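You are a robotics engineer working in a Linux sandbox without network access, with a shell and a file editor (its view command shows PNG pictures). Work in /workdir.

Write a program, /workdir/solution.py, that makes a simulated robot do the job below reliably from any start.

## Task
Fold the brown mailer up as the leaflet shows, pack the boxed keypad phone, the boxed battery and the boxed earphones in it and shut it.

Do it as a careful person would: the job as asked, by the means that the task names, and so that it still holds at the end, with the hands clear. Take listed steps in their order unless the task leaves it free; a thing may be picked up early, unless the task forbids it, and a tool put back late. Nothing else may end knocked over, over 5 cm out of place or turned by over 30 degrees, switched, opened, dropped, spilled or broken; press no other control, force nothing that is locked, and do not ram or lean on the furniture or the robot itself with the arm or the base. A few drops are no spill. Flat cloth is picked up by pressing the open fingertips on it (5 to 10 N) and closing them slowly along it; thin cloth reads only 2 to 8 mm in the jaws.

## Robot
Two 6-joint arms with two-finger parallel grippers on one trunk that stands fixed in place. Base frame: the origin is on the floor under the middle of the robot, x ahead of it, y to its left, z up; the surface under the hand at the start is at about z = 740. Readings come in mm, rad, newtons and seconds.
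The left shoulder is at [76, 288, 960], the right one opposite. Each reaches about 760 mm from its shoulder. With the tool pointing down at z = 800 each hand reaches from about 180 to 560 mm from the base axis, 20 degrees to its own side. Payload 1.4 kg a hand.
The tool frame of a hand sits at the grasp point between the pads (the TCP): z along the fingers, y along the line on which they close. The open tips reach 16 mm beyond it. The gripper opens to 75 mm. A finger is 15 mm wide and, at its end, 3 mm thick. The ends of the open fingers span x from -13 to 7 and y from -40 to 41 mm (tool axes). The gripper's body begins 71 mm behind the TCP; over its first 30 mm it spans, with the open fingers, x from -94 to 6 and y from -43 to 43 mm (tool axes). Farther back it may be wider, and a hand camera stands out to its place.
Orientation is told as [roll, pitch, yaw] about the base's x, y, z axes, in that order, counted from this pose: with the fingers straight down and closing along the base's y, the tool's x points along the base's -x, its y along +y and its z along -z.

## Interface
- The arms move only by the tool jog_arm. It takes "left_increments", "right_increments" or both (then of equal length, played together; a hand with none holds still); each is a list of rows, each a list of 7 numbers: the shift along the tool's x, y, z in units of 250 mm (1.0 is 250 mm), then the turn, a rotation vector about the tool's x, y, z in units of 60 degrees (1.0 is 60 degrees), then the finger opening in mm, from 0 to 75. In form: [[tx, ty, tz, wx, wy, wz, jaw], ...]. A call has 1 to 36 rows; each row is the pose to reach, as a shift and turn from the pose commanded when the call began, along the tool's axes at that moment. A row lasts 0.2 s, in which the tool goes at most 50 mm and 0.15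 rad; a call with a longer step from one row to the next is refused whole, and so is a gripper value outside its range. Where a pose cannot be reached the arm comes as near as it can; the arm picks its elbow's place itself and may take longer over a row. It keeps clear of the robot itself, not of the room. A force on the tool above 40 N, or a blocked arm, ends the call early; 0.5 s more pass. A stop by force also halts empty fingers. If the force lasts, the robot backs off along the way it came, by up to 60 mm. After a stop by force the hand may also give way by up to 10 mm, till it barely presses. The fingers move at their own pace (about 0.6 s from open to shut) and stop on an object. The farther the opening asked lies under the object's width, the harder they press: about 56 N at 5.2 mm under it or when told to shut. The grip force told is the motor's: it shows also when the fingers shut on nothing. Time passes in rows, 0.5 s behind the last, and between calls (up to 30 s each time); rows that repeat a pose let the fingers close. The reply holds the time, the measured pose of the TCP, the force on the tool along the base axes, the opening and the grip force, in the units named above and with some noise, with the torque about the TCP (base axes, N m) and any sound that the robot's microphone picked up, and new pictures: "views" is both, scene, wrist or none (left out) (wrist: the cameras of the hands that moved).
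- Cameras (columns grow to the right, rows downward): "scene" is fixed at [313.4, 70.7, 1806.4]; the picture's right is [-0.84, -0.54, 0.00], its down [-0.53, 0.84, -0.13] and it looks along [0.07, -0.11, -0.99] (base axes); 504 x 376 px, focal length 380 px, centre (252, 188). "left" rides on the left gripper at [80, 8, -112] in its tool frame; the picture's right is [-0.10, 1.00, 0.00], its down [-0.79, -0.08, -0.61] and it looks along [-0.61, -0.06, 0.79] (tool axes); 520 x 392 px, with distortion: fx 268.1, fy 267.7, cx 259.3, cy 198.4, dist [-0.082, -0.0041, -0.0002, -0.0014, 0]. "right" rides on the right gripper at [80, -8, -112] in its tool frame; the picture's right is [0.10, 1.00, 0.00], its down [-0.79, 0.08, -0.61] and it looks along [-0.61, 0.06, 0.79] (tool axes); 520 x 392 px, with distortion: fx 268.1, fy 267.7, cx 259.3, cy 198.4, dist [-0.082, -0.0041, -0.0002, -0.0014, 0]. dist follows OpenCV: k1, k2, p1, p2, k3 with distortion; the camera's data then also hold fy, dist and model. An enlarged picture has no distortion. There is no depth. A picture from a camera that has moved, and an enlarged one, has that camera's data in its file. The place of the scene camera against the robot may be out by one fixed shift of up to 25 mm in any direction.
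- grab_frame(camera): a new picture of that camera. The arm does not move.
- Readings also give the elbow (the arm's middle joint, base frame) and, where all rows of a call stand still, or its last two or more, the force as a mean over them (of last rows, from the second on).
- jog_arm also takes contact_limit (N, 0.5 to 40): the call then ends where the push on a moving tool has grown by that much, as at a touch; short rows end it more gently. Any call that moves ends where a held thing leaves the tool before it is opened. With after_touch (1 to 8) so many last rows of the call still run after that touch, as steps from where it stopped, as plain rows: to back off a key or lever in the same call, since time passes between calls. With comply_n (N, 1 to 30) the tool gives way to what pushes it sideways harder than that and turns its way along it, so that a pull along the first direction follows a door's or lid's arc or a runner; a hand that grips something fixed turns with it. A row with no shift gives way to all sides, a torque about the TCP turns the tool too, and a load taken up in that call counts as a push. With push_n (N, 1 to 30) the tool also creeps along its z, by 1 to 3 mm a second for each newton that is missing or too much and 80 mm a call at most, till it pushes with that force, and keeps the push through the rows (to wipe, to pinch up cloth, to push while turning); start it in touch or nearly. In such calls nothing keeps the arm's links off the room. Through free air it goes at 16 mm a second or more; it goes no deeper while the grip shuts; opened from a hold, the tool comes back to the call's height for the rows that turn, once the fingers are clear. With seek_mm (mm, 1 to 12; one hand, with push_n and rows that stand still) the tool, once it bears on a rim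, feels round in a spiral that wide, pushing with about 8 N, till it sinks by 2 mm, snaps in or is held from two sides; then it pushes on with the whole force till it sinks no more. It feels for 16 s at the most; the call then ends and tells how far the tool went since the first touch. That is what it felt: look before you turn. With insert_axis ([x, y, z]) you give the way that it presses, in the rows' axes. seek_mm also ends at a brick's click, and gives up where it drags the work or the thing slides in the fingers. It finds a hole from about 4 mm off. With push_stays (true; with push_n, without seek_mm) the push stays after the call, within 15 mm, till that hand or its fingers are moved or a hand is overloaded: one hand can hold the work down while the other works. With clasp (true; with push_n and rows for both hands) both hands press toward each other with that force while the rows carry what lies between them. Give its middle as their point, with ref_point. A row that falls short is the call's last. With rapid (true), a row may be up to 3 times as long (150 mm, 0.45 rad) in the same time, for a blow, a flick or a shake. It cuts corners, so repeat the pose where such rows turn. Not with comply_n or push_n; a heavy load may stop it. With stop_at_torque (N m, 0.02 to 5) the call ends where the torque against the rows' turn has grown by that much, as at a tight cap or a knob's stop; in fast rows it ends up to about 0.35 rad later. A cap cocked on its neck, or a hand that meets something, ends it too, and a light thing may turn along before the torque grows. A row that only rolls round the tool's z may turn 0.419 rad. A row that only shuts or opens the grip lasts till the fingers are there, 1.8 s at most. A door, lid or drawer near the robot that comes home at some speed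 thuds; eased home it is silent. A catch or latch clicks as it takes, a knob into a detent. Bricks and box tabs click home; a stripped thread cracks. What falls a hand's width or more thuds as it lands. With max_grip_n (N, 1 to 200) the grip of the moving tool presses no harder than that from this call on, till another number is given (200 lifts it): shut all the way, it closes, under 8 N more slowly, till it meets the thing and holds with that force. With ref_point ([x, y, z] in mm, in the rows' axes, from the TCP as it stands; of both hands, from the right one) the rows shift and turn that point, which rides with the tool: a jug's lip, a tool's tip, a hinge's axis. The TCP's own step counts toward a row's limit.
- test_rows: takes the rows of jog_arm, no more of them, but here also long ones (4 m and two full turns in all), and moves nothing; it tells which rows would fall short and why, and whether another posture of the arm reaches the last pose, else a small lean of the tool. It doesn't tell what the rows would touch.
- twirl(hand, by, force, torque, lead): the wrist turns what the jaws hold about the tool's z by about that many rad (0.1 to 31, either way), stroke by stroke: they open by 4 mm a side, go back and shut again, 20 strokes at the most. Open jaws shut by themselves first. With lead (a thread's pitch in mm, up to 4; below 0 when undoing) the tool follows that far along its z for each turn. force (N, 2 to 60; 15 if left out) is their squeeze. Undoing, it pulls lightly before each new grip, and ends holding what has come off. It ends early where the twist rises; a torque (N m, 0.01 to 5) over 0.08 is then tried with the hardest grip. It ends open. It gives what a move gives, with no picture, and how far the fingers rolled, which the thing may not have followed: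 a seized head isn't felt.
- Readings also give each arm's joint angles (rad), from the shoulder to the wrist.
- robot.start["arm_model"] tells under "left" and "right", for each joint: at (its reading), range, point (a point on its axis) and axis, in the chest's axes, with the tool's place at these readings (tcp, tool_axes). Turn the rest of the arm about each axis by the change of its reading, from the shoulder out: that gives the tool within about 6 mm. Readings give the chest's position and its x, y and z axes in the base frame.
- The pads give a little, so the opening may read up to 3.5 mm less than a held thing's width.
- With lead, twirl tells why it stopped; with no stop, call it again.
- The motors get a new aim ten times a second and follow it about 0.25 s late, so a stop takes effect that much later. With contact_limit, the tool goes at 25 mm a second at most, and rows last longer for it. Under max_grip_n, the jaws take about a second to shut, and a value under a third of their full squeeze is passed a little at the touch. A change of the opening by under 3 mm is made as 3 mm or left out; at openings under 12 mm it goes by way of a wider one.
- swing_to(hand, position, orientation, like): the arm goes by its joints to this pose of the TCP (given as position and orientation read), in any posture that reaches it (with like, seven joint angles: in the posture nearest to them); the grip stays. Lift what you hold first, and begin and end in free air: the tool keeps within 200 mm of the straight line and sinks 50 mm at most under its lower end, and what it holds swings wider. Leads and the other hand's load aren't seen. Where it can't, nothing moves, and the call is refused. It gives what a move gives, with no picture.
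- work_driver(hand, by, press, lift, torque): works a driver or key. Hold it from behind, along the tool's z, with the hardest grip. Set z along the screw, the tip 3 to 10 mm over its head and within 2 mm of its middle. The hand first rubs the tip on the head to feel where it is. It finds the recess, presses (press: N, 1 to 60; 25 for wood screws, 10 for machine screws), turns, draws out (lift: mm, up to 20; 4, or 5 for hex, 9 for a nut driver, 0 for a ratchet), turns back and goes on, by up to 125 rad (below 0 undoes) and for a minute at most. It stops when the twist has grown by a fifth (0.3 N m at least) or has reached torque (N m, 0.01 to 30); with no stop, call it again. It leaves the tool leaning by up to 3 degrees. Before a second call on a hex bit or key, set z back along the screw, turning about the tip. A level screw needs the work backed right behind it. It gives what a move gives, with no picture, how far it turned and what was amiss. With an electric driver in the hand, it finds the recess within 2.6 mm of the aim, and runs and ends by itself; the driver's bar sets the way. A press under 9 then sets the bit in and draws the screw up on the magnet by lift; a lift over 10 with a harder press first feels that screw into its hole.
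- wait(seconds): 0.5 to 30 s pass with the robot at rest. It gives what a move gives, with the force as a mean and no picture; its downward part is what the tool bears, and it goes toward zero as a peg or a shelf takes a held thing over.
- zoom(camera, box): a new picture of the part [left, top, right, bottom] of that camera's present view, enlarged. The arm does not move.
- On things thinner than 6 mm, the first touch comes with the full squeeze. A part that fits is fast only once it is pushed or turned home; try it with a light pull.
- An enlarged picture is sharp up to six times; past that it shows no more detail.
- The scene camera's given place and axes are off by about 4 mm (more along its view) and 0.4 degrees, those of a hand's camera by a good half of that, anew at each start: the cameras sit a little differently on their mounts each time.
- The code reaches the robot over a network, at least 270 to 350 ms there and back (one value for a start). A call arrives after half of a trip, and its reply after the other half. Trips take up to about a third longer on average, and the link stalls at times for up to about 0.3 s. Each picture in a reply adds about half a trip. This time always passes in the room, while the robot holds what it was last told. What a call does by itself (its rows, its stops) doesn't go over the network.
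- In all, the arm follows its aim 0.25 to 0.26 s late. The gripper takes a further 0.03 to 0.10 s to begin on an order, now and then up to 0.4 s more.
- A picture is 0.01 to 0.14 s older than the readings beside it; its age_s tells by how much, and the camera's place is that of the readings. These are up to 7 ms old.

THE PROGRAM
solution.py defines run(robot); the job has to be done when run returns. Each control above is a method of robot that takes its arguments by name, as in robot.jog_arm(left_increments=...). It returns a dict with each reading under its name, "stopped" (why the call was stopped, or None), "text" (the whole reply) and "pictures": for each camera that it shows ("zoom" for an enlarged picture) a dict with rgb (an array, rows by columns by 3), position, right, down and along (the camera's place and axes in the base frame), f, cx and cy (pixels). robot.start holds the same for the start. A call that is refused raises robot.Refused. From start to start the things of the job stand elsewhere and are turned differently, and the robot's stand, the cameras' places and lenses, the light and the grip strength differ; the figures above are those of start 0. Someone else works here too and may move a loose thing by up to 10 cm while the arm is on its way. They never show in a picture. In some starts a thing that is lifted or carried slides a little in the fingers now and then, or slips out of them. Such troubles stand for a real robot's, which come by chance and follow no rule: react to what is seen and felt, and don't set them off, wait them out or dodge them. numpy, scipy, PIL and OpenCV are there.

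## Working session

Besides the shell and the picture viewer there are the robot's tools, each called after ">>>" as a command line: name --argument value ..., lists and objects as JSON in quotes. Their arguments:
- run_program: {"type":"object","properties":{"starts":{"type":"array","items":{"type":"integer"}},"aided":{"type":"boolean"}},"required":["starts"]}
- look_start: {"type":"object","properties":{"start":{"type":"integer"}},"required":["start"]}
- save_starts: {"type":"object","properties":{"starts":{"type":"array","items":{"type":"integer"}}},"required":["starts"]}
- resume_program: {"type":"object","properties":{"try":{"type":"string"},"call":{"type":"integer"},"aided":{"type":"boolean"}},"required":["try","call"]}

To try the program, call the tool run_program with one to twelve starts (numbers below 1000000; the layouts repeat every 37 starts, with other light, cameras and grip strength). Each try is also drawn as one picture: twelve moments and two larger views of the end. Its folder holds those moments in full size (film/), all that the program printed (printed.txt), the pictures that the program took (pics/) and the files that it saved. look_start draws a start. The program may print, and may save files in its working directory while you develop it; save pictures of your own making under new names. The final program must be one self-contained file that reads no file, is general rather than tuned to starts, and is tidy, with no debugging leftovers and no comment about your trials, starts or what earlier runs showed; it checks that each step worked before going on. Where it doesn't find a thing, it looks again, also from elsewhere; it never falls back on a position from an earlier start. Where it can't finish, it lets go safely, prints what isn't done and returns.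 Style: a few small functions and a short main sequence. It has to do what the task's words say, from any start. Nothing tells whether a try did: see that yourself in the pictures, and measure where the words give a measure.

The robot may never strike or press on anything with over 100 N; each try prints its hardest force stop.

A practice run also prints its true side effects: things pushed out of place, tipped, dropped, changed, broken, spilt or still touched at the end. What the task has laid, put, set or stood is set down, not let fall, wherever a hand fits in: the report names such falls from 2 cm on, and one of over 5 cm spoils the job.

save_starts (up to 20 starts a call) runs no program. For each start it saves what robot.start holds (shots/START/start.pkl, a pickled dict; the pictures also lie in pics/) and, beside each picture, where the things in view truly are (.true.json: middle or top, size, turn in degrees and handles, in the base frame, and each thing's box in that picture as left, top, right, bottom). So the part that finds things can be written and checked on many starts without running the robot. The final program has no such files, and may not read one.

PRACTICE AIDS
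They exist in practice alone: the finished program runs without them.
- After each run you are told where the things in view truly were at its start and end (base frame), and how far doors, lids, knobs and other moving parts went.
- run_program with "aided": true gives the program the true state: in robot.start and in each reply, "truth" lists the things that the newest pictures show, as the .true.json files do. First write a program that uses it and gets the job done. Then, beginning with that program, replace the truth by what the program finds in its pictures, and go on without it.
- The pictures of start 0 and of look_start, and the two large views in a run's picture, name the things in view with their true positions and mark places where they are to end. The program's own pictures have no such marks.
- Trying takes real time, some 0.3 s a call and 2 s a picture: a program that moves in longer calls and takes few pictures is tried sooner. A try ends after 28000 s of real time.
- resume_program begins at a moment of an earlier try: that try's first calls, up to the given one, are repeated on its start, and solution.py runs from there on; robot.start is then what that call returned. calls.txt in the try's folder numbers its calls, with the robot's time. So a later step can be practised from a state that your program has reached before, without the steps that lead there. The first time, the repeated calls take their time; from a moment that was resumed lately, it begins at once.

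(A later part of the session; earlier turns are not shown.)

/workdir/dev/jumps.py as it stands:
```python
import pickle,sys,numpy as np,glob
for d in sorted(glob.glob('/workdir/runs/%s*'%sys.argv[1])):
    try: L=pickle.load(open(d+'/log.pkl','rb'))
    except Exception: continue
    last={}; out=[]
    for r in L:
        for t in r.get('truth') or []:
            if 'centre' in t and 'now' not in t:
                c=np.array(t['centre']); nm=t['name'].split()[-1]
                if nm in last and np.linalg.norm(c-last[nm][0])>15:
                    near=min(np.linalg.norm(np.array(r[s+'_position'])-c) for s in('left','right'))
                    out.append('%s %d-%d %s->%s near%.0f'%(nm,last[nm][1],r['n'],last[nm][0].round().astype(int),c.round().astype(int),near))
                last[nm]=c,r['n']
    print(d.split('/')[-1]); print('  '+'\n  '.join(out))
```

```bash
cd /workdir && cat src/g_sides.py src/h_goods.py
```

```text
# ---------------------------------------------------------------- the double side walls

def rolled(job, side, outer, curl):
    """The mailer with a side's outer wall at an angle and its two further creases curled by so much in all."""
    rim = min(0.7 * curl, 90)
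    return job.box.folded({("outer", side): outer, ("rim", side): rim, ("inner", side): curl - rim})


def lift_side(job, side):
    """Bend a side flap off the table by the friction of one pad on its cut edge."""
    def pad(angle, out=0, push=0, lift=0, z=0.5):
        box = rolled(job, side, angle, min(angle, 20))
        return box.aim(side, (-30, 229 + out, z), (angle / 3, -8 - angle / 3), 0, 56, (0, -push, lift), (1, 28, 16), "inner")
    job.move({side: [pad(0, 8, z=50), pad(0, 8, z=8)]}, 25)
    job.move({side: [pad(0, 8, 0, -1), pad(0, 8, 0, -3), pad(0, 8, 0, -3), pad(0, 3, 1, -2), pad(0, 0, 2, -2)]
              + [pad(0, 0, 7, lift) for lift in np.arange(-2, 1.1, 0.5)]
              + [pad(angle, 0, push, 1.2) for angle, push in ((3, 6), (10, 5), (20, 4), (35, 3), (60, 2.5))]}, 4); note('lifted', side, -side)
    job.move({side: [pad(45, 0, 1, 0.5), pad(30, 3), pad(25, 25)]}, 10)
    job.measure({side: [aside(job, side)]}, {("outer", side): (0, 60), ("rim", side): (0, 15)})


def square_back(job, side):
    """Nudge the back wall upright, till its ears stand on the floor."""
    def finger(angle, push=0, y=122):
        return job.box.folded({BACK: angle}).aim(side, (175, y, -4), (6, -64), -20, 0, (0, 0, push), EDGE, "back")
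    rest = job.box.angle[BACK]
    job.move({side: [finger(rest - 10, y=175)]})
    job.move({side: [finger(rest - 10)]}, 20)
    job.follow({side: [finger(rest + 3, 0.5), finger(99, 1.5)]}, [side], most=3); note('square', side, -side)
    job.move({side: [finger(85), finger(85, y=185)]}, 15); note('off', side)
    job.box.angle[BACK] = 90


ROLL = [                                    # outer wall's angle, curl, finger's lean, jaw, push inward and down, its depth
    (70, 20, -55, 0, 1.2, -0.4, -1.5), (88, 25, -50, 0, 1.7, 0, -1.5), (90, 50, -40, 20, 1.8, 1.5, -1.5),
    (90, 75, -25, 52, 1.2, 2.5, -1.5), (90, 90, -15, 58, 0.5, 2.8, -1.5), (90, 105, -8, 56, 0, 2.7, 0),
    (90, 120, -3, 51, 0, 2.4, 0), (90, 130, 0, 46, 0, 2.2, 0), (90, 140, 0, 40, 0, 1.8, 0),
    (90, 150, 0, 34, 0, 1.5, 0), (90, 160, 0, 27, 0, 1, 0)]


def roll_side(job, side):
    """Stand the outer wall up and curl the inner one down inside it with one finger."""
    def finger(outer, curl, lean, jaw, inward, down, z, y=214):
        aim = rolled(job, side, outer, curl).aim(side, (-22, y, z), (22, lean), 0, jaw, tip=(1, -jaw / 2, 16), on="inner")
        return replace(aim, force=yaw(job.box.heading) @ [0, -inward * side, -down])
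    rest, curl = job.box.angle["outer", side], job.box.angle["rim", side] + job.box.angle["inner", side]
    if curl < 40:
        job.move({side: [finger(rest, 10, -50, 0, 0, 0, -18, 260)]})
        job.move({side: [finger(rest, 10, -55, 0, 0, 0, -18)]}, 12); note('under', side)
        rows = [(rest + 15, 15, -55, 0, 0.7, -0.8, -6)] + ROLL
    else:
        curl = min(curl, 115)
        behind = finger(rest, curl, -35, 75, 0, 0, -10)
        job.move({side: shifted(job, side, behind, (0, 35, 50), (0, 0, 0))}, 20); note('again', side)
        rows = [(72, curl, -25, 58, 1.2, 1, -1.5), (90, curl, -10, 55, 0.5, 2, -1.5)] + [row for row in ROLL if row[1] > curl + 5]
    for row in rows:
        job.follow({side: [finger(*row)]}, [side], step=15, most=5, slack=4 + (row[1] < 100))
        if row[1] in (25, 90, 130, 160) or curl > 40: note('%d %d' % row[:2], side)


def pinch_side(job, side):
    """Pinch the two walls lightly and slide down them, which draws the inner one's tabs into the floor."""
    def pinch(jaw, down=0.5, z=24):
        return job.box.aim(side, (-21, 101 - max(jaw, 10) / 2, z), (22, 0), 0, jaw, (0, 0, -down))
    job.move({side: [pinch(20)] * 2 + [pinch(14)] * 3}); note('14', side)
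    job.move({side: [pinch(0, 2)] * 7}, max_grip_n=8); note('shut', side)
    job.move({side: [pinch(0, 18)] * 3}); note('slid', side)
    job.move({side: [pinch(0, 2, job.box.local(side, job.arms[side].tip())[2])] * 2}); note('eased', side)
    job.move({side: [replace(job.arms[side].aim, jaw=20)] * 4 + [pinch(20, 0, 90)]}, max_grip_n=200); note('up', side)
    job.box.angle.update({("outer", side): 90, ("rim", side): 80, ("inner", side): 99, BACK: 87, FRONT: 88})


def seat_tabs(job, side, push):
    """Press the double wall down while the other hand pushes its inner foot out, over the slots."""
    def rim(z, down=0, inward=0):
        return job.box.aim(side, (-12, 81, z), (22, -52), 0, 0, (0, -inward, -down))

    def foot(y, z, push=0):
        return job.box.aim(-side, (-12, -y, z), (22, -36), 0, 0, (0, -push, 0))
    over = job.box.aim(-side, (-15, 60, 130), (22, -25))
    job.move({side: [gate(job, side, 0), rim(90)], -side: [over, foot(40, 90)]})
    job.move({side: [rim(73), rim(66, 1), rim(65, 5)], -side: [foot(70, 30), foot(78, 15)]}, 10); note('on', side, -side)
    job.move({side: [rim(65, 5, push / 3)] * 2 + [rim(65, 2.5 * push, push / 3)] * 3, -side: [foot(87, 14, 1), foot(88, 14, push)]}, 5); note('push', side, -side)
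    job.move({side: [rim(65, 8)], -side: [foot(75, 15)]}, 10)
    job.move({side: [rim(67), rim(95), gate(job, side, 0)], -side: [foot(40, 90), over]})


def fold_side(job, side):
    """Raise a side's outer wall and roll its inner wall over the ears, till both tabs have clicked into the floor."""
    outer, rim, inner = (("outer", side), ("rim", side), ("inner", side))
    angle = job.box.angle
    survey(job, {outer: (0, 92)})
    if angle[outer] > 76:
        for push in (5, 7):
            seat_tabs(job, side, push)
            if job.arms.clicks >= 2:
                return True
        return False
    if angle[outer] > 10:
        survey(job, {outer: (10, 75), rim: (0, 60), inner: (0, 70)})
    job.arms.clicks = 0
    hold_front(job, -side)
    square_back(job, side)
    for _ in range(4):
        if angle[outer] < 15:
            lift_side(job, side)
    if angle[outer] < 15:
        raise Failed("the side flap does not come off the table")
    roll_side(job, side)
    pinch_side(job, side)
    let_go(job, -side)


# ---------------------------------------------------------------- the goods

PAD = (0, 0, 9)                                              # the part of the pads that holds a good
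LIFT = 32
BERTHS = {                                  # place in the box, heading for the left hand, tilt, the leans that fit in
    "phone": ((12, 0, CARD), -90, 14, (25, 15, 35)),
    "battery": ((0, 33, CARD + 19), 0, 0, (30, 38, 24)),
    "earphones": ((0, -33, CARD + 19), 0, 0, (30, 38, 24))}


def grasp(place, heading, lean, up=0, jaw=0, down=0):
    """The aim that holds a good across its width, leaning along its length."""
    return Mailer(*place[:2], heading).aim(LEFT, (0, 0, place[2] - TABLE + 11 + up), (lean, 0), 0, jaw, (0, 0, -down), PAD)


def ease(job, side, aim):
    """How far an arm stays, at an aim, from its limits, the trunk and what stands beside the table."""
    parts, radii = np.array([aim.place(part) for part in ((80, 0, -121), (-75, 0, -72), (-44, 0, -166))]), np.array([25, 45, 80])
    trunk = np.hypot(np.maximum(parts[:, 0] - 163, 0), np.maximum(parts[:, 2] - 875, 0))
    room = np.minimum(trunk, job.table.margins(parts)[:, 1] + 25) - radii
    return min(*room, 150 * inverse(side, aim.place((0, 0, 0)), aim.R)[1])


def way_to_take(job, place, heading, leans):
    """Hand, heading and lean for taking a good that lies so, or None."""
    side = min(NAME, key=lambda side: abs(place[1] - 300 * side))
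    ways = [(side, turn, lean) for lean in leans for turn in heading % 180 - np.array([0, 180])]
    scores = [min(30, *(ease(job, side, grasp(place, turn, lean, up)) for up in (0, 75))) for _, turn, lean in ways]
    return ways[np.argmax(scores)] if max(scores) > 10 else None


def seen_in(job, good, views, height=0):
    for view in views:
        job.sight.adopt(job.sight.gather(), view)
        if good.spot(view, job.table, height):
            return True
    return False


SEARCH = [((270, 330, 160), (0, 0), 0), ((400, 230, 230), (5, 10), 20), ((480, 300, 230), (25, -5), 0), ((290, 240, 230), (-15, 5), 40)]


def seek(job, good):
    """Look for a good on the table, from more and more places."""
    for posture in SEARCH:
        views = job.views({side: [Mailer(0, 0, 0).aim(side, *posture, jaw=75)] for side in NAME})
        halves = (job.overview(np.array([480, 270.0 * side, TABLE]), 330) for side in sorted(NAME, reverse=good.size[0] > 100))
        if seen_in(job, good, halves) or seen_in(job, good, views):
            return True
    return False


def draw_near(job, good):
    """Press a fingertip on a good that no hand can take, and slide it to where one can."""
    side = min(NAME, key=lambda side: abs(good.place[1] - 300 * side))
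    way = unit([450, 300 * side, TABLE] - good.place)
    reach = good.place - [60, 300 * side, TABLE]

    def finger(shift, up, press=0):
        lean = np.interp(np.linalg.norm(reach + shift * way), [200, 450, 640], [-25, 10, 45])
        aim = grasp(good.place + shift * way, np.degrees(np.arctan2(reach[1], reach[0])), lean, good.size[2] - 10 + up)
        return replace(aim, tip=TIP, force=press * (0.45 * way * (shift > 0) - UP))
    job.move({side: [parked(side), finger(0, 60), finger(0, 10)]})
    job.move({side: [finger(0, 0, 1), finger(0, 0, 5), finger(5, 0, 5), finger(100, 0, 5), finger(100, 3), finger(100, 60)]}, 12)
    job.move({side: [parked(side)]})
    good.place = good.place + 100 * way


def take(job, good, side, heading, lean):
    """Look at a good from just above it, and lift it. Gives the heading at which it is held, or None."""
    meant, jaw = good.place, min(good.size[1] + 24, 75)
    halfway = grasp((meant + [330, 330 * side, TABLE]) / 2, heading / 2, lean / 2, 110, jaw)
    job.move({side: [replace(parked(side), jaw=jaw)]})
    found = seen_in(job, good, job.views({side: [halfway, grasp(meant, heading, lean, 75, jaw)]}))
    turn = (good.heading - heading + 90) % 180 - 90; note('hover %s %s %.0f %s' % (good.name, fmt(good.place), good.heading, found))
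    if found and np.linalg.norm(good.place - meant) < 25 and abs(turn) < 15:
        heading += turn
        job.move({side: [grasp(good.place, heading, lean, up, jaw) for up in (40, 15, 0, 0)] + [grasp(good.place, heading, lean)] * 4}, 20); note('grip', side)
        if abs(job.arms[side].width - good.size[1] + 2) < 5:
            if job.arms.move({side: [grasp(good.place, heading, lean, LIFT)]}, 20, carrying=True):
                return heading
    if not found:
        good.place = None
    job.move({side: shifted(job, side, replace(job.arms[side].aim, jaw=75), (0, 0, 0), (0, 0, 0), (0, 0, 70)) + [parked(side)]})


def set_down(job, good, side, way, final):
    """Carry a good along the way and let go of it once it rests at the final aim.
    Where the way is barred, the good goes back to where it lay. True if it has arrived."""
    def lower(way, end):
        return (job.arms.move({side: way + shifted(job, side, end, (0, 0, 25))}, 35, carrying=True) and
                job.arms.move({side: shifted(job, side, end, (0, 0, 4)) + [end] * 2}, 8, carrying=True))
    arm = job.arms[side]
    back = [*way[::-1], arm.aim], shifted(job, side, arm.aim, (0, 0, -LIFT))[0]
    arrived = lower(way, final); note('down', side)
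    if not arrived and arm.width > 20:
        nearest = np.argmin([np.linalg.norm(aim.point - arm.aim.point) for aim in back[0]])
        lower(back[0][nearest:], back[1])
    held = arm.width > 20
    opened = replace(arm.aim, jaw=good.size[1] + 9 if held else 0, force=np.zeros(3))
    job.move({side: [opened] * 4 + shifted(job, side, opened, (0, 0, 75 if held else 20))}, 20)
    return arrived and held


def busy_map(job, stages):
    """For each cell of GRID, its distance from where the blank will pass and the hands will work."""
    free = np.ones(GRID.shape[:2], np.uint8)
    for box in stages:
        x, y, _ = np.moveaxis(np.clip((GRID - box.place) @ yaw(box.heading) + 300.5, 0, 599).astype(int), -1, 0)
        free[PATTERN[y, x] >= 0] = 0
    x, y, _ = np.moveaxis((GRID - stages[-1].place) @ yaw(stages[-1].heading), -1, 0)
    free[(x > -160) & (y < 330) & ((y > -280) & (x < 140) | (y > -150) & (x < 290))] = 0
    return 4 * cv2.distanceTransform(free, cv2.DIST_L2, 5)


def distance(busy, good, place, heading):
    corners = np.array([(x, y, 0) for x in (-0.5, 0, 0.5) for y in (-0.5, 0.5)]) * good.size @ yaw(heading).T + place
    return map_coordinates(busy, ((corners - GRID[0, 0])[:, :2] / 4).T, order=1).min()


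def shelve(job, good, busy):
    """Move a good to the nearest free place from which a hand can pack it."""
    way = way_to_take(job, good.place, good.heading, (15, 25, 0, 35, -15, 42, -28))
    if way is None:
        return draw_near(job, good)
    side, heading, lean = way
    others = [other.place for other in job.goods if other is not good and other.place is not None] + [job.box.place]
    places = [np.array([x, y * side, TABLE]) for x in range(300, 601, 20) for y in range(230, 461, 15)]
    options = [(min(distance(busy, good, place, turn), 25) * 20 - np.linalg.norm(place - good.place) / 2 - abs(turn) / 4, n, turn)
               for n, place in enumerate(places) for turn in (0, -45 * side, -90 * side)
               if job.table.inside(place) > 25 + good.size[0] / 2 and np.linalg.norm(others - place, axis=1).min() > 60 + good.size[0] / 2]
    for _, n, turn in sorted(options, reverse=True):
        if min(ease(job, side, grasp(places[n], turn, lean, up)) for up in (0, 75)) > 15 and way_to_take(job, places[n], turn, BERTHS[good.name][3]):
            heading = take(job, good, side, heading, lean)
            if heading is not None:
                over = [grasp((good.place + places[n]) / 2, (heading + turn) / 2, lean, LIFT), grasp(places[n], turn, lean, LIFT)]
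                held = set_down(job, good, side, over, grasp(places[n], turn, lean, down=1))
                good.place, good.heading = places[n] if held else None, turn
                job.move({side: [parked(side)]})
            return
    raise Failed("there is no room for the %s" % good.name)


def clear_goods(job, stages):
    """Move the goods out of the way of the blank, which is to pass through the stages."""
    busy = busy_map(job, stages)
    for good in job.goods:
        seek(job, good)
    for good in job.goods * 4:
        if (good.place is not None or seek(job, good)) and distance(busy, good, good.place, good.heading) < 8:
            shelve(job, good, busy)


def lay_in(job, good, side, heading, lean):
    """Take a good and lay it in its berth."""
    (x, y, z), turn, tilt, _ = BERTHS[good.name]
    box = job.box

    def over(y, z, down=0):
        aim = grasp(box.place + yaw(box.heading) @ [x, y, z], box.heading + turn * side, lean, down=down)
        return replace(aim, R=rot(yaw(box.heading) @ np.radians([0, -tilt, 0])) @ aim.R)
    heading = take(job, good, side, heading, lean)
    if heading is not None:
        beside = over(250 * side, 90)
        turning = grasp((good.place + beside.point) / 2 * [1, 1, 0] + TABLE * UP, (heading + box.heading + turn * side) / 2, lean, 70)
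        good.place = None
        if set_down(job, good, side, [turning, beside, over(y, 90)], over(y, z + 0.45 * tilt, 1)):
            job.move({side: [over(y, 105)]})
        job.move({side: [over(250 * side, 105)]})


def packed(job, good):
    """Whether a good is seen to lie inside the box."""
    box, top = job.box, BERTHS[good.name][0][2] + good.size[2]
    inside = np.array([(x, y, top) for x in range(-54, 55, 2) for y in range(-88, 89, 2)]) @ yaw(box.heading).T + box.place
    for side in NAME:
        view = job.views({side: [box.aim(side, (-25, 75, 150), (12, -12), -20, 75)], -side: [aside(job, -side)]})[0]
        job.move({side: [aside(job, side)]})
        job.sight.adopt(job.sight.gather(), view)
        share = 4 * np.nansum(view.sample(np.float32(good.coloured(*view.tints())), inside)) / np.prod(good.size[:2]); note('share %.2f' % share)
        if share > 0.28:
            return True
    return False


def pack(job, number):
    good = job.goods[number]
    if good.place is None:
        survey(job, {})
        if packed(job, good):
            return True
        if not seek(job, good):
            raise Failed("the %s is not to be found" % good.name)
    way = way_to_take(job, good.place, good.heading, BERTHS[good.name][3])
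    if way is None:
        return shelve(job, good, busy_map(job, [job.box]))
    survey(job, {})
    lay_in(job, good, *way)
```

```bash
cd /workdir && cat src/i_lid.py src/j_main.py dev/harness.py dev/full.py dev/runner.py dev/sec.sh dev/ed.py
```

```text
# ---------------------------------------------------------------- the lid

OVER_GOODS = 48
TUCK_STROKE = [(-25, 15, -42, -30), (10, 10, -42, -28), (45, 10, -40, -30), (90, 20, -30, -40), (142, 30, -28, -60)]
WING_STROKE = [(0, 5, -56, 30), (60, 10, -53, 30), (100, 28, -52, 30), (135, 42, -50, 35), (182, 52, -44, 40)]


def fetch(job):
    """Draw the packed box back to the near work place."""
    hold_front(job, RIGHT, OVER_GOODS)
    let_go(job, RIGHT)


def fold_tuck(job):
    """One hand pinches the lid and presses the box down by it; the other bends the tuck flap over."""
    def grip(jaw, out=0, down=0):
        aim = job.box.aim(RIGHT, (190 + out, 70 + out, 1.5), (0, -45), 90, jaw, on="lid", roll=90 - job.box.angle[BACK] - job.box.angle[LID])
        return replace(aim, force=-down * UP)
    survey(job, {LID: (-25, 40), TUCK: (0, 100)}, above)
    if job.box.angle[TUCK] > 60:
        return True
    if astray(job.box, NEAR):
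        return fetch(job)
    turning = job.box.aim(RIGHT, (20, 200, 200), (10, -40), 45, 50)
    job.move({RIGHT: [turning, grip(50, 65)]})
    job.move({RIGHT: [grip(50)] * 2 + [grip(0)] * 5 + [grip(0, 0, 9)]}, 20); note('grip', RIGHT)
    if job.arms[RIGHT].width < 0.8:
        raise Failed("the fingers have missed the lid")
    bend(job, LEFT, TUCK, (278, 5), TUCK_STROKE, 3); note('bent', RIGHT)
    job.move({RIGHT: [grip(0)] * 2 + [grip(40)] * 4 + [grip(40, 65), turning]}, 25)


def fold_wing(job, side):
    wing = "wing", side
    survey(job, {LID: (-10, 40), wing: (0, 100)}, above)
    if job.box.angle[wing] > 75:
        return True
    hold_front(job, -side, OVER_GOODS)
    bend(job, side, wing, (168, 125), WING_STROKE, 1.5, 15)
    let_go(job, -side)


def tuck_in(job):
    """Take the corner of lid and tuck flap between the fingertips, so that the flap passes inside the front wall,
    lower it, and press the lid home with the rear fingertip. The other hand stands behind the box as a stop."""
    def cage(lid, tuck, push=0, along=0, slack=0):
        box = job.box.folded({LID: lid, TUCK: tuck})
        x, lean, roll = read([(0, 274, -52, 2), (40, 274, -38, -3), (61, 273, -30, -21), (74, 268, -28, -28)], lid)
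        depth = box.local(LEFT, box.aim(LEFT, (x, 0, 0), on="tuck").point, "lid")[2]
        jaw = min(depth / sincos(lid + roll)[1] + slack, 75)
        return box.aim(LEFT, (x, -15, 0), (0, lean), -90, jaw, (along, 0, push), (4, -jaw / 2, 16), "tuck", roll)

    def press(lid, down):
        return job.box.folded({LID: lid}).aim(LEFT, (192, -15, 0), (0, -25), -90, 70, (0, 0, down), (4, 35, 16), "lid", -8)

    def stop(x, y, z, down=0):
        return job.box.aim(RIGHT, (x, y, z), (-3, -53), 0, 0, (0, 0, -down), EDGE)
    lid, tuck = job.box.angle[LID], job.box.angle[TUCK]
    behind = [job.box.aim(RIGHT, (45, 180, 120), (18, -50)), stop(80, 110, 40), stop(75, 25, 22)]
    job.move({RIGHT: behind})
    job.follow({RIGHT: [stop(64, 20, 12)]}, [RIGHT], step=15, most=2, slack=2.5); note('stop', RIGHT)
    job.move({RIGHT: [stop(64, 20, 2, 1), stop(64, 20, 2, 11)]}, 6, steady=True); note('stop', RIGHT)
    if lid < 64:
        job.move({LEFT: shifted(job, LEFT, cage(lid, tuck, slack=14), (0, 100, 50), (0, 0, 25), (0, 0, 6))}, 25); note('over', LEFT)
        for stage in [(lid, 95, 2, 0, 6), (lid, 108, 3, 0.5)] + [(angle, 113, 2.8, 2.5) for angle in (10, 25, 40, 52, 62, 74) if angle > lid]:
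            job.follow({LEFT: [cage(*stage)]}, [LEFT], step=12, most=7); note('%d %d' % stage[:2], LEFT, RIGHT)
    else:
        job.move({LEFT: shifted(job, LEFT, press(lid, 0), (0, 100, 60), (0, 0, 25))}, 25)
    job.move({LEFT: [press(76, 5)]}, 10); note('open', LEFT)
    job.move({LEFT: [press(84, 6), press(92, 8), press(92, 8)]}, 8); note('pressed', LEFT)
    job.move({LEFT: rise(job, LEFT, 70) + [replace(above(job, LEFT), jaw=70)], RIGHT: [stop(66, 20, 6)] + behind[::-1]}); note('up', LEFT)
    job.box.angle.update({LID: 90, TUCK: 90})


def shut(job):
    survey(job, {LID: (-10, 92), TUCK: (40, 110)}, above)
    if job.box.angle[LID] < 25 and astray(job.box, NEAR):
        return fetch(job)
    if job.box.angle[LID] < 80:
        tuck_in(job)
    survey(job, {LID: (10, 92), TUCK: (40, 110)})
    return job.box.angle[LID] > 80


# ---------------------------------------------------------------- the job

def lay_out(job):
    """Move the goods aside and slide the blank in front of the robot."""
    clear_goods(job, [between(job.box, FLAT, share) for share in np.linspace(0, 1, 13)])
    place_blank(job, FLAT)
    return True


def withdraw(job):
    """Wherever the hands are, open them, draw them out along their fingers and park them."""
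    for side in NAME:
        arm = job.arms[side]
        opened = replace(arm.here(), jaw=min(arm.width + 25, 75) if arm.width > 0.8 else 0)
        out = replace(opened, point=opened.point + 130 * unit([0, -opened.R[1, 2], 0.2 - opened.R[2, 2]]))
        wide = replace(out, point=np.array([min(out.point[0], 400), 250 * side, TABLE + 170]))
        job.arms.move({side: [arm.here()] * 2 + [opened] * 4}, max_grip_n=200)
        for aim in (out, wide, parked(side)):
            job.arms.move({side: [aim]}, 25)


def achieve(job, step, *details):
    """Take a step, again and again, till it finds its work done. After trouble, back off and find the mailer anew."""
    troubled = False
    for _ in range(8):
        try:
            if troubled:
                withdraw(job)
                find_again(job)
                troubled = False
            if step(job, *details):
                return True
        except Exception as trouble:
            print("Trouble:", trouble); note('TROUBLE %s' % why(trouble), LEFT, RIGHT)
            troubled = True
    return False


STEPS = [
    ("finding the mailer", calibrate),
    ("laying it out", lay_out),
    ("raising the back wall", raise_wall, BACK, FLAT),
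    ("raising the front wall", raise_wall, FRONT, WORK),
    ("folding the left ears", fold_ears, LEFT),
    ("folding the right ears", fold_ears, RIGHT),
    ("folding the left wall", fold_side, LEFT),
    ("folding the right wall", fold_side, RIGHT),
    ("packing the phone", pack, 0),
    ("packing the battery", pack, 1),
    ("packing the earphones", pack, 2),
    ("folding the tuck flap", fold_tuck),
    ("folding the left wing", fold_wing, LEFT),
    ("folding the right wing", fold_wing, RIGHT),
    ("shutting the lid", shut)]


def run(robot):
    job = Job(robot)
    for number, (_, *step) in enumerate(STEPS):
        if not achieve(job, *step):
            withdraw(job)
            print("Not done:", ", ".join(name for name, *_ in STEPS[number:]))
            return
    print("The mailer is packed and shut.")


# ======== practice harness
import pickle, sys, os
np.set_printoptions(precision=2,suppress=True,linewidth=200)
def say(*a): open('notes.txt','a').write(' '.join(map(str,a))+'\n')
def fmt(v,d=0): return '('+' '.join('%.*f'%(d,x) for x in v)+')'
import time, traceback
T0=time.time()
def why(e): return str(e)+' @'+' '.join('%s:%d'%(f.name,f.lineno) for f in traceback.extract_tb(e.__traceback__)[1:]) 
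class Spy:
    def __init__(s,r,n=0): s._r=r; s.n=n; s.start=r.start; s.last=r.start; s.Refused=r.Refused; s.log=[]; s.pics=[]
    def __getattr__(s,k):
        def call(**a):
            if time.time()-T0>globals().get('LIMIT',5000): raise SystemExit
            r=s.last=getattr(s._r,k)(**a); s.n+=1
            for key in r:
                if 'reach' in key or 'sound' in key or 'heard' in key: say('  !',s.n,key[:22],str(r[key])[:110])
            if r.get('stopped'): say('  STOP',s.n,r['stopped'][:100])
            s.log.append({**{x:r[x] for x in r if x!='pictures'},'n':s.n})
            if r.get('pictures'): pickle.dump({**r,'n':s.n},open('p%04d.pkl'%s.n,'wb'))
            return r
        return call
TN={'front wall':'front','back wall':'back','lid':'lid','tuck flap':'tuck','front ear':'front ear','back ear':'back ear','outer wall':'outer','wall top':'rim','inner wall':'inner','lid wing':'wing'}
def true_angles(r):
    out={}
    for t in r.get('truth') or []:
        if 'now' in t:
            w=t['name'].split()[2:]; s={'left':1,'right':-1}.get(w[0],0); out[TN[' '.join(w[abs(s):])],s]=t['now']
    return out
def true_pose(r):
    for t in r.get('truth') or []:
        if t['name']=='brown mailer': return np.array([*t['centre'][:2],TABLE]),(t['yaw']+270)%360-180,t['tilt']
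def short(k): return ''.join(w[0] for w in k[0].split())+{0:k[0][1:3],1:'L',-1:'R'}[k[1]]
G={'seen':{}}
def note(tag,*sides,sync=False):
    if 'box' not in G: return
    r=G['spy'].last; arms,box=G['arms'],G['box']; T=true_angles(r); P=true_pose(r)
    ch=' '.join('%s=%g'%(short(k),v) for k,v in T.items() if abs(v-G['seen'].get(k,0))>.9); G['seen'].update(T)
    m='' if not P or fmt(P[0][:2])+str(P[1:])==G.get('pose') else 'M%s h%d t%d'%(fmt(P[0][:2]),P[1],P[2])
    if P: G['pose']=fmt(P[0][:2])+str(P[1:])
    say(G['spy'].n,tag,*['%s%s F%s%s'%(NAME[s][0],fmt(box.local(s,arms[s].tip())),fmt(yaw(-box.heading)@arms[s].force()*[1,s,1],1),' w%.0f'%arms[s].width if arms[s].aim.jaw or arms[s].width>1 else '') for s in sides],m,ch)
    if sync and P: box.place,box.heading=P[:2]; box.angle.update(T)
_search=Sight.search
def _s2(self,views,folds,*a):
    n=_search(self,views,folds,*a); T=true_angles(G['spy'].last); b=self.box; P=true_pose(G['spy'].last)
    say(G['spy'].n,' see',n,fmt(b.place[:2],1),'%.1f'%b.heading,'/%s %d'%(fmt(P[0][:2]),P[1]) if P else '',' '.join('%s=%.1f/%s'%(short(f),b.angle[f],T.get(f)) for f in folds)); return n
Sight.search=_s2
def checkpoint(name):
    say('   real %.0f'%(time.time()-T0))
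    j=G['job']; a=j.arms; d={k:v for k,v in vars(j).items() if k not in('robot','arms','box','sight','scene','table','goods')}; d['_t']=vars(j.table); d['_g']=[(g.place,g.heading) for g in j.goods]
    pickle.dump(dict(n=G['spy'].n,arms={s:dict(command=a[s].command,error=a[s].error,aim=vars(a[s].aim)) for s in NAME},box=vars(j.box),sight=(j.sight.state,j.sight.doubt),scene=j.scene.lens,rest=d),open('ck_%s.pkl'%name,'wb')); say('== checkpoint',name,G['spy'].n,'t=%.0f'%G['spy'].last.get('time',0))
def begin(robot,resume=None):
    spy=G['spy']=Spy(robot)
    if resume:
        import glob
        d=pickle.load(open(glob.glob('/workdir/runs/%s*/ck_%s.pkl'%resume)[0],'rb')); spy.n=d['n']
        j=Job.__new__(Job); j.robot=spy; j.arms=arms=Arms(spy); j.box=Mailer(0,0,0); vars(j.box).update(d['box']); j.scene=View(d['scene']); j.sight=Sight(arms,j.box); j.sight.state,j.sight.doubt=d['sight']; vars(j).update(d['rest'])
        j.goods=goods()
        if '_t' in d['rest']:
            j.table=Table.__new__(Table); vars(j.table).update(j._t)
            for g,v in zip(j.goods,j._g): g.place,g.heading=v
        else: j.table=Table([j.scene])
        for s in NAME: vars(arms[s]).update(d['arms'][s]); arms[s].aim=Aim(**d['arms'][s]['aim'])
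    else: j=Job(spy)
    G.update(job=j,arms=j.arms,box=j.box); return j
def end():
    pickle.dump(G['spy'].log,open('log.pkl','wb'))

def main(job):
    for n,(name,*step) in enumerate(STEPS):
        if FIRST<=n<=LAST:
            say('##',n,name)
            if not achieve(job,*step):
                withdraw(job); raise Failed(name)
            checkpoint('s%d'%n)
    print('DONE')
FIRST,LAST=0,99
RESUME=None

def run(robot):
    job=begin(robot,RESUME)
    try: main(job)
    except SystemExit: print('aborted')
    except Failed as e: print('FAILED',e,G['spy'].n); say('FAILED',e)
    finally: end()
#!/bin/bash
# dev/sec.sh 064 37 6 [lines]: section 6 of the notes
sed -n "/^## $3 /,/^== checkpoint s$3 /p" /workdir/runs/$1_start$2/notes.txt | cut -c1-${5:-190} | head -${4:-60}
import re
def sub(f,a,b,n=1):
    f='/workdir/src/%s.py'%f if '/' not in f else f
    s=open(f).read(); assert s.count(a)>=1,(f,a); open(f,'w').write(s.replace(a,b) if n==0 else s.replace(a,b,n))
def fn(f,name,new):
    f='/workdir/src/%s.py'%f if '/' not in f else f
    s=open(f).read(); m=re.search(r'^def %s\(.*?(?=^\S|\Z)'%name,s,re.S|re.M); assert m,name
    tail='\n\n\n' if m.end()<len(s) else '\n'
    open(f,'w').write(s[:m.start()]+(new.strip('\n')+tail if new else '')+s[m.end():])
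A,B,C,D,J,F,G,H,I,M='a_kin b_arm c_box d_see e_job f_fold g_sides h_goods i_lid j_main'.split()
```

```bash
cd /workdir && nproc && ls runs | tail -30 | tr '\n' ' ' && python dev/jumps.py 064 | head -30; grep -h "real\|== check" runs/064_start71/notes.txt | paste - - 
```

```text
2
048_start30 049_start30 050_start30 051_start30 052_start30 053_start30 054_start30 055_start30 056_start30 057_start30 058_start30 059_start30 060_start30 061_start30 062_start24 063_start0 063_start12 063_start9 064_start37 064_start38 064_start39 064_start42 064_start45 064_start46 064_start49 064_start54 064_start56 064_start57 064_start68 064_start71 064_start37
  phone 18-19 [357 339 750]->[355 338 778] near9
  phone 19-20 [355 338 778]->[356 380 773] near9
  phone 20-21 [356 380 773]->[356 381 750] near8
  earphones 26-27 [ 306 -234  749]->[ 304 -234  778] near14
  earphones 27-28 [ 304 -234  778]->[ 340 -348  773] near12
  earphones 28-29 [ 340 -348  773]->[ 341 -348  749] near11
  mailer 32-33 [556 -79 741]->[515 -89 742] near188
  mailer 36-37 [515 -89 742]->[472 -79 742] near147
  mailer 40-41 [472 -79 742]->[454 -74 742] near138
  mailer 60-61 [454 -74 742]->[363   0 742] near148
  mailer 65-66 [363   0 742]->[385  -4 742] near154
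  mailer 154-155 [388  -4 742]->[427  -6 742] near202
  mailer 258-259 [436  -4 742]->[411 -10 742] near90
  mailer 569-570 [396  -6 742]->[411 -10 741] near92
064_start38
  battery 17-18 [ 426 -171  748]->[ 424 -171  775] near15
  battery 18-19 [ 424 -171  775]->[ 426 -335  774] near13
  battery 19-20 [ 426 -335  774]->[ 424 -335  748] near13
  earphones 25-26 [ 296 -182  749]->[ 294 -183  778] near12
  earphones 26-27 [ 294 -183  778]->[ 308 -363  774] near9
  earphones 27-28 [ 308 -363  774]->[ 307 -362  749] near9
  mailer 31-32 [418 195 741]->[405  95 742] near140
  mailer 35-36 [405  95 742]->[392   3 742] near139
  mailer 39-40 [392   3 742]->[406  -8 742] near154
  mailer 122-123 [404  -6 742]->[457  -9 742] near203
  mailer 206-207 [466  -5 742]->[433 -11 742] near93
  mailer 546-547 [412  -4 741]->[426 -10 741] near93
064_start39
  mailer 20-21 [446  63 742]->[435  35 742] near167
   real 55	== checkpoint s0 8 t=25
   real 276	== checkpoint s1 47 t=0
   real 735	== checkpoint s2 147 t=324
   real 1076	== checkpoint s3 231 t=475
   real 1357	== checkpoint s4 284 t=574
   real 1662	== checkpoint s5 338 t=672
   real 2143	== checkpoint s6 402 t=800
   real 2605	== checkpoint s7 466 t=927
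   real 2702	== checkpoint s8 487 t=980
   real 2764	== checkpoint s9 500 t=1012
   real 2823	== checkpoint s10 513 t=1043
   real 3095	== checkpoint s11 553 t=1124
   real 3275	== checkpoint s12 580 t=1176
   real 3436	== checkpoint s13 602 t=1223
   real 3587	== checkpoint s14 638 t=1283
```

```bash
cd /workdir && dev/sec.sh 064 68 11 50; dev/sec.sh 064 68 12 20;  dev/sec.sh 064 68 13 20; dev/sec.sh 064 68 14 60
```

```text
## 11 folding the tuck flap
459  see 388 (428.0 -3.9) -0.0 /(442 -8) 0 lid=0.4/0.3 tuc=1.1/-0.0
461 grip r(62 72 130) F(0.0 -0.5 -8.7) w2  
463 at l(82 5 211) F(-0.2 0.6 0.5)  
476 peak l(5 1 191) F(-1.9 0.6 -3.4) M(437 -10) h3 t0 tuc=77.7 wR=1.9 lid=1.2 bac=90.5
477 off l(24 84 228) F(-0.7 1.2 2.4) M(441 -8) h1 t0 lid=-0.1 tuc=59
477 bent r(60 71 130) F(0.2 -0.2 -8.6) w2  
479  see 467 (429.0 -3.6) 1.0 /(440 -8) 0 lid=-1.4/-0.6 tuc=66.9/59.0
   real 2598
== checkpoint s11 479 t=971
## 12 folding the left wing
480  see 480 (429.8 -2.7) 0.5 /(440 -8) 0 lid=-1.1/-0.6 wL=3.4/1.2
484  see 208 (427.7 -3.4) 1.0 /(442 -7) 0 bac=88.3/90.0
486 at l(72 125 104) F(0.4 -0.4 0.2) M(442 -7) h0 t0 
504 peak l(57 47 111) F(2.6 -1.6 -0.3) M(442 -8) h0 t0 wL=169.4 lid=-5.2
505 off l(22 169 145) F(-0.7 0.5 0.3)  wL=87 bac=89.1 lid=-1.4
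507  see 476 (430.5 -4.0) -0.2 /(442 -8) 0 lid=-2.1/-1.3 wL=81.5/87.0
   real 2769
== checkpoint s12 507 t=1025
## 13 folding the right wing
508  see 462 (431.3 -3.8) 0.5 /(442 -8) 0 lid=-2.4/-1.3 wR=3.1/0.9
512  see 172 (428.3 -5.6) 0.3 /(442 -8) 0 bac=89.9/89.2
514 at r(76 125 107) F(0.9 -1.1 -0.4)  
527 peak r(55 48 109) F(2.5 -1.5 -0.4)  wR=166.8 lid=-5.1
528 off r(21 169 148) F(-0.5 0.2 0.1)  wR=86 lid=-1.4
530  see 483 (430.9 -4.1) 0.5 /(442 -8) 0 lid=-3.9/-1.3 wR=82.0/86.0
   real 2934
== checkpoint s13 530 t=1073
## 14 shutting the lid
531  see 471 (430.8 -3.4) 0.4 /(442 -8) 0 lid=-3.8/-1.3 tuc=64.0/58.8
535 stop r(64 20 11) F(0.4 -1.3 -0.1)  
536 stop r(65 23 -2) F(0.2 -0.9 -10.3)  
537 over l(35 -14 202) F(0.0 0.0 0.2) w49  tuc=61.4 lid=-0
542 -3 95 l(31 -16 182) F(-1.4 0.4 -2.3) w44 r(65 23 -1) F(0.3 -1.0 -10.4)  bac=91.2 lid=11.4
546 -3 108 l(30 -16 177) F(-0.3 -1.9 -7.6) w38 r(65 23 -1) F(0.3 -1.0 -10.4)  tuc=59.1 lid=14
552 10 113 l(8 -15 160) F(-0.5 -0.6 -1.1) w38 r(65 23 -1) F(0.3 -1.0 -10.4) M(410 -7) h1 t0 lid=12.1 tuc=58
557 25 113 l(-17 -14 140) F(-0.7 -0.2 -0.9) w40 r(65 23 -1) F(0.2 -1.0 -10.5) M(378 -10) h7 t0 
560 40 113 l(-30 -16 121) F(-0.5 -0.1 -0.5) w45 r(65 23 -1) F(0.2 -1.0 -10.5) M(359 -14) h13 t0 
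566 52 113 l(-41 -16 102) F(-0.8 0.2 -2.0) w45 r(65 23 -1) F(0.2 -1.0 -10.5) M(347 -17) h12 t0 lid=20.8
568 62 113 l(-45 -13 83) F(-0.5 0.5 -1.0) w45 r(65 23 -1) F(0.2 -1.0 -10.5)  lid=34.3 wR=86.9
576 74 113 l(-43 -19 72) F(-1.5 -1.7 -7.1) w45 r(65 23 -1) F(0.2 -1.0 -10.5) M(345 -18) h12 t0 lid=44.3 wR=87.9 wL=87.9
577 open l(-31 -1 60) F(-0.5 0.3 -0.6) w70 M(286 -20) h11 t22 lid=23 wR=86
578 pressed l(-41 12 26) F(-0.2 0.3 1.1) w70 M(250 -20) h0 t35 bac=89.1 lid=16.6 wL=86.3
579 up l(-50 149 255) F(-0.5 0.7 2.5) w70  
580  see 0 (508.8 11.6) -22.1 /(250 -20) 0 lid=91.0/None tuc=91.0/None
580 TROUBLE the mailer is not where it was @shut:1441 survey:883 measure:686 l(-166 132 135) F(-0.9 0.8 1.7) r(-7 234 140) F(0.5 0.1 0.2)  
590  see 0 (670.8 253.6) -25.6 /(251 -20) 0 
590 found 0 (670.8 253.6) -25.6 M(251 -20) h0 t36 
590 TROUBLE the mailer is not to be found @find_again:787 l(-396 -105 157) F(0.3 -0.0 2.7) r(-110 699 158) F(0.1 -0.1 1.5)  
600  see 0 (859.8 141.6) 6.9 /(251 -20) 0 
600 found 0 (859.8 141.6) 6.9  
600 TROUBLE the mailer is not to be found @find_again:787 l(-564 260 163) F(0.1 -0.3 -2.8) r(-642 397 161) F(-0.0 0.0 -1.0)  
610  see 0 (859.8 144.6) 6.9 /(251 -20) 0 
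610 found 0 (859.8 144.6) 6.9  
610 TROUBLE the mailer is not to be found @find_again:787 l(-565 257 160) F(0.0 -0.4 0.4) r(-643 399 162) F(0.1 0.1 -1.7)  
620  see 0 (859.8 144.6) 6.9 /(251 -20) 0 
620 found 0 (859.8 144.6) 6.9  
620 TROUBLE the mailer is not to be found @find_again:787 l(-563 256 160) F(0.0 -0.3 -0.3) r(-645 398 161) F(0.0 0.0 -0.8)  
630  see 0 (859.8 144.6) 6.9 /(252 -20) 0 
630 found 0 (859.8 144.6) 6.9 M(252 -20) h0 t37 
630 TROUBLE the mailer is not to be found @find_again:787 l(-563 255 160) F(-0.0 -0.3 -0.3) r(-644 402 160) F(0.2 -0.2 0.6)  
640  see 0 (859.8 144.6) 6.9 /(252 -20) 0 
640 found 0 (859.8 144.6) 6.9  
640 TROUBLE the mailer is not to be found @find_again:787 l(-566 257 161) F(0.3 -0.4 -1.0) r(-643 401 161) F(-0.0 -0.1 -1.0)  
650  see 0 (859.8 144.6) 6.9 /(252 -20) 0 
650 found 0 (859.8 144.6) 6.9  
650 TROUBLE the mailer is not to be found @find_again:787 l(-566 258 158) F(0.2 -0.5 2.2) r(-644 400 160) F(0.1 -0.1 -0.1)  
FAILED shutting the lid
```

```bash
cd /workdir && dev/sec.sh 064 71 11 50; dev/sec.sh 064 71 12 20;  dev/sec.sh 064 71 13 20; dev/sec.sh 064 71 14 60; ls runs/064_start68 | head -30; ls runs/064_start68/film runs/064_start68/pics | head -40
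```

```text
## 11 folding the tuck flap
514  see 358 (426.2 -19.6) 0.5 /(428 -18) 1 lid=5.5/0.1 tuc=-9.2/-0.5
516 grip r(59 72 131) F(0.1 -0.7 -9.0) w2 M(430 -17) h1 t0 lid=2.4
518 at l(83 6 210) F(-0.1 0.1 0.1)  
531 peak l(1 2 194) F(-0.9 0.4 -3.9) M(427 -18) h3 t0 tuc=72.4 lid=3.7 bac=90.9
532 off l(17 86 228) F(-0.3 0.6 1.8) M(430 -16) h1 t0 lid=2.4 tuc=58.2
532 bent r(57 71 131) F(0.3 -0.2 -8.8) w2  
534  see 306 (428.9 -18.8) 1.0 /(430 -16) 1 lid=4.1/1.5 tuc=58.2/58.1
536 grip r(60 72 130) F(0.3 -0.5 -8.6) w2 M(433 -17) h1 t0 lid=0.6
538 at l(40 5 215) F(-0.1 0.3 0.1)  
550 peak l(34 4 153) F(2.0 -1.6 -2.4) M(434 -16) h0 t0 tuc=138.3
551 off l(21 85 231) F(-0.2 0.3 1.3)  tuc=75.5
551 bent r(60 72 130) F(0.1 -0.5 -8.7) w2  
553  see 389 (432.9 -17.1) 0.5 /(434 -16) 0 lid=5.2/1.2 tuc=75.0/75.5
   real 3095
== checkpoint s11 553 t=1124
## 12 folding the left wing
554  see 392 (433.1 -16.6) 0.2 /(434 -16) 0 lid=5.0/1.2 wL=2.9/1.1
558  see 220 (432.0 -17.7) -0.2 /(434 -15) 0 bac=88.0/89.8
560 at l(70 124 108) F(-0.6 0.2 0.3) M(434 -15) h0 t0 
577 peak l(54 49 111) F(3.4 -2.4 -1.0)  wL=170.7 lid=-4.7
578 off l(18 168 145) F(0.7 0.3 1.5)  wL=88.3 lid=-1.4
580  see 397 (432.8 -16.8) 0.2 /(434 -15) 0 lid=0.5/-1.3 wL=84.8/88.3
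   real 3275
== checkpoint s12 580 t=1176
## 13 folding the right wing
581  see 394 (432.9 -17.1) -0.1 /(434 -15) 0 lid=0.5/-1.3 wR=-0.3/-0.1
585  see 196 (430.6 -17.4) -0.6 /(433 -15) 0 bac=88.8/89.3
587 at r(76 123 109) F(1.2 -0.7 -0.2) M(433 -15) h0 t0 
599 peak r(53 46 109) F(3.0 -2.0 -0.5) M(434 -15) h1 t0 wR=165.4 lid=-4.9
600 off r(20 168 146) F(-0.4 0.8 0.7)  wR=85.1 lid=-1.4
602  see 418 (432.3 -16.9) 0.3 /(434 -15) 0 lid=-0.5/-1.4 wR=82.3/85.1
   real 3436
== checkpoint s13 602 t=1223
## 14 shutting the lid
603  see 428 (432.3 -17.1) -0.3 /(434 -15) 0 lid=-1.7/-1.4 tuc=78.9/75.4
607 stop r(64 20 12) F(0.4 -0.4 0.2) M(434 -15) h0 t0 
608 stop r(63 24 -1) F(-0.1 -0.8 -10.6)  
609 over l(28 -14 195) F(0.1 -0.2 0.0) w52  
611 -1 95 l(26 -14 176) F(-0.1 0.4 -1.5) w45 r(63 24 -1) F(-0.0 -0.8 -10.6)  tuc=104.2 lid=2.9
613 -1 108 l(27 -14 168) F(0.6 0.4 -1.6) w38 r(63 24 -1) F(-0.1 -0.7 -10.7)  tuc=118.4 lid=1.6
615 10 113 l(10 -15 157) F(-0.7 1.2 -1.6) w37 r(63 23 -1) F(-0.3 -0.3 -10.5)  tuc=122.2 lid=6.6
623 25 113 l(-13 -15 145) F(-2.4 -0.2 -3.3) w40 r(63 23 -0) F(-0.3 -0.3 -10.5) M(432 -15) h0 t0 tuc=120.1 lid=17.9
627 40 113 l(-28 -17 123) F(-1.8 -0.4 -4.1) w46 r(63 23 -1) F(-0.3 -0.3 -10.4) M(431 -15) h0 t0 tuc=123.1 lid=30.6
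629 52 113 l(-43 -17 101) F(-0.8 0.0 -3.7) w46 r(63 23 -1) F(-0.3 -0.3 -10.5)  tuc=120.4 lid=49 wR=88.1
632 62 113 l(-47 -15 84) F(0.3 0.6 -2.6) w46 r(63 23 -1) F(-0.3 -0.3 -10.5)  tuc=118.6 lid=61.1
634 74 113 l(-47 -15 69) F(1.5 0.1 -3.5) w44 r(63 23 -1) F(-0.3 -0.3 -10.5)  tuc=120.1 lid=70.4
635 open l(-11 -12 78) F(-1.9 0.3 -3.4) w70 M(422 -13) h-2 t0 lid=78.5 tuc=99
636 pressed l(-12 -11 64) F(0.5 -0.7 -8.9) w70  lid=91.1 tuc=88.5
637 up l(-53 149 257) F(-0.3 0.2 1.6) w70  
638  see 588 (418.6 -12.6) -1.7 /(422 -13) -2 lid=86.6/None tuc=87.0/None
   real 3587
== checkpoint s14 638 t=1283
calls.txt
ck_s0.pkl
ck_s1.pkl
ck_s10.pkl
ck_s11.pkl
ck_s12.pkl
ck_s13.pkl
ck_s2.pkl
ck_s3.pkl
ck_s4.pkl
ck_s5.pkl
ck_s6.pkl
ck_s7.pkl
ck_s8.pkl
ck_s9.pkl
film
film.png
log.pkl
notes.txt
p0001.pkl
p0002.pkl
p0003.pkl
p0004.pkl
p0005.pkl
p0006.pkl
p0007.pkl
p0008.pkl
p0009.pkl
p0010.pkl
p0011.pkl
runs/064_start68/film:
00_0s.png
01_37s.png
02_91s.png
03_133s.png
04_213s.png
05_303s.png
06_467s.png
07_643s.png
08_792s.png
09_926s.png
10_1140s.png
11_1290s.png

runs/064_start68/pics:
000_left.json
000_left.png
000_right.json
000_right.png
000_scene.json
000_scene.png
001_left.json
001_left.png
001_right.json
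001_right.png
002_zoom.json
002_zoom.png
004_left.json
004_left.png
004_right.json
004_right.png
005_left.json
005_left.png
005_right.json
005_right.png
007_left.json
007_left.png
007_right.json
007_right.png
008_left.json
```

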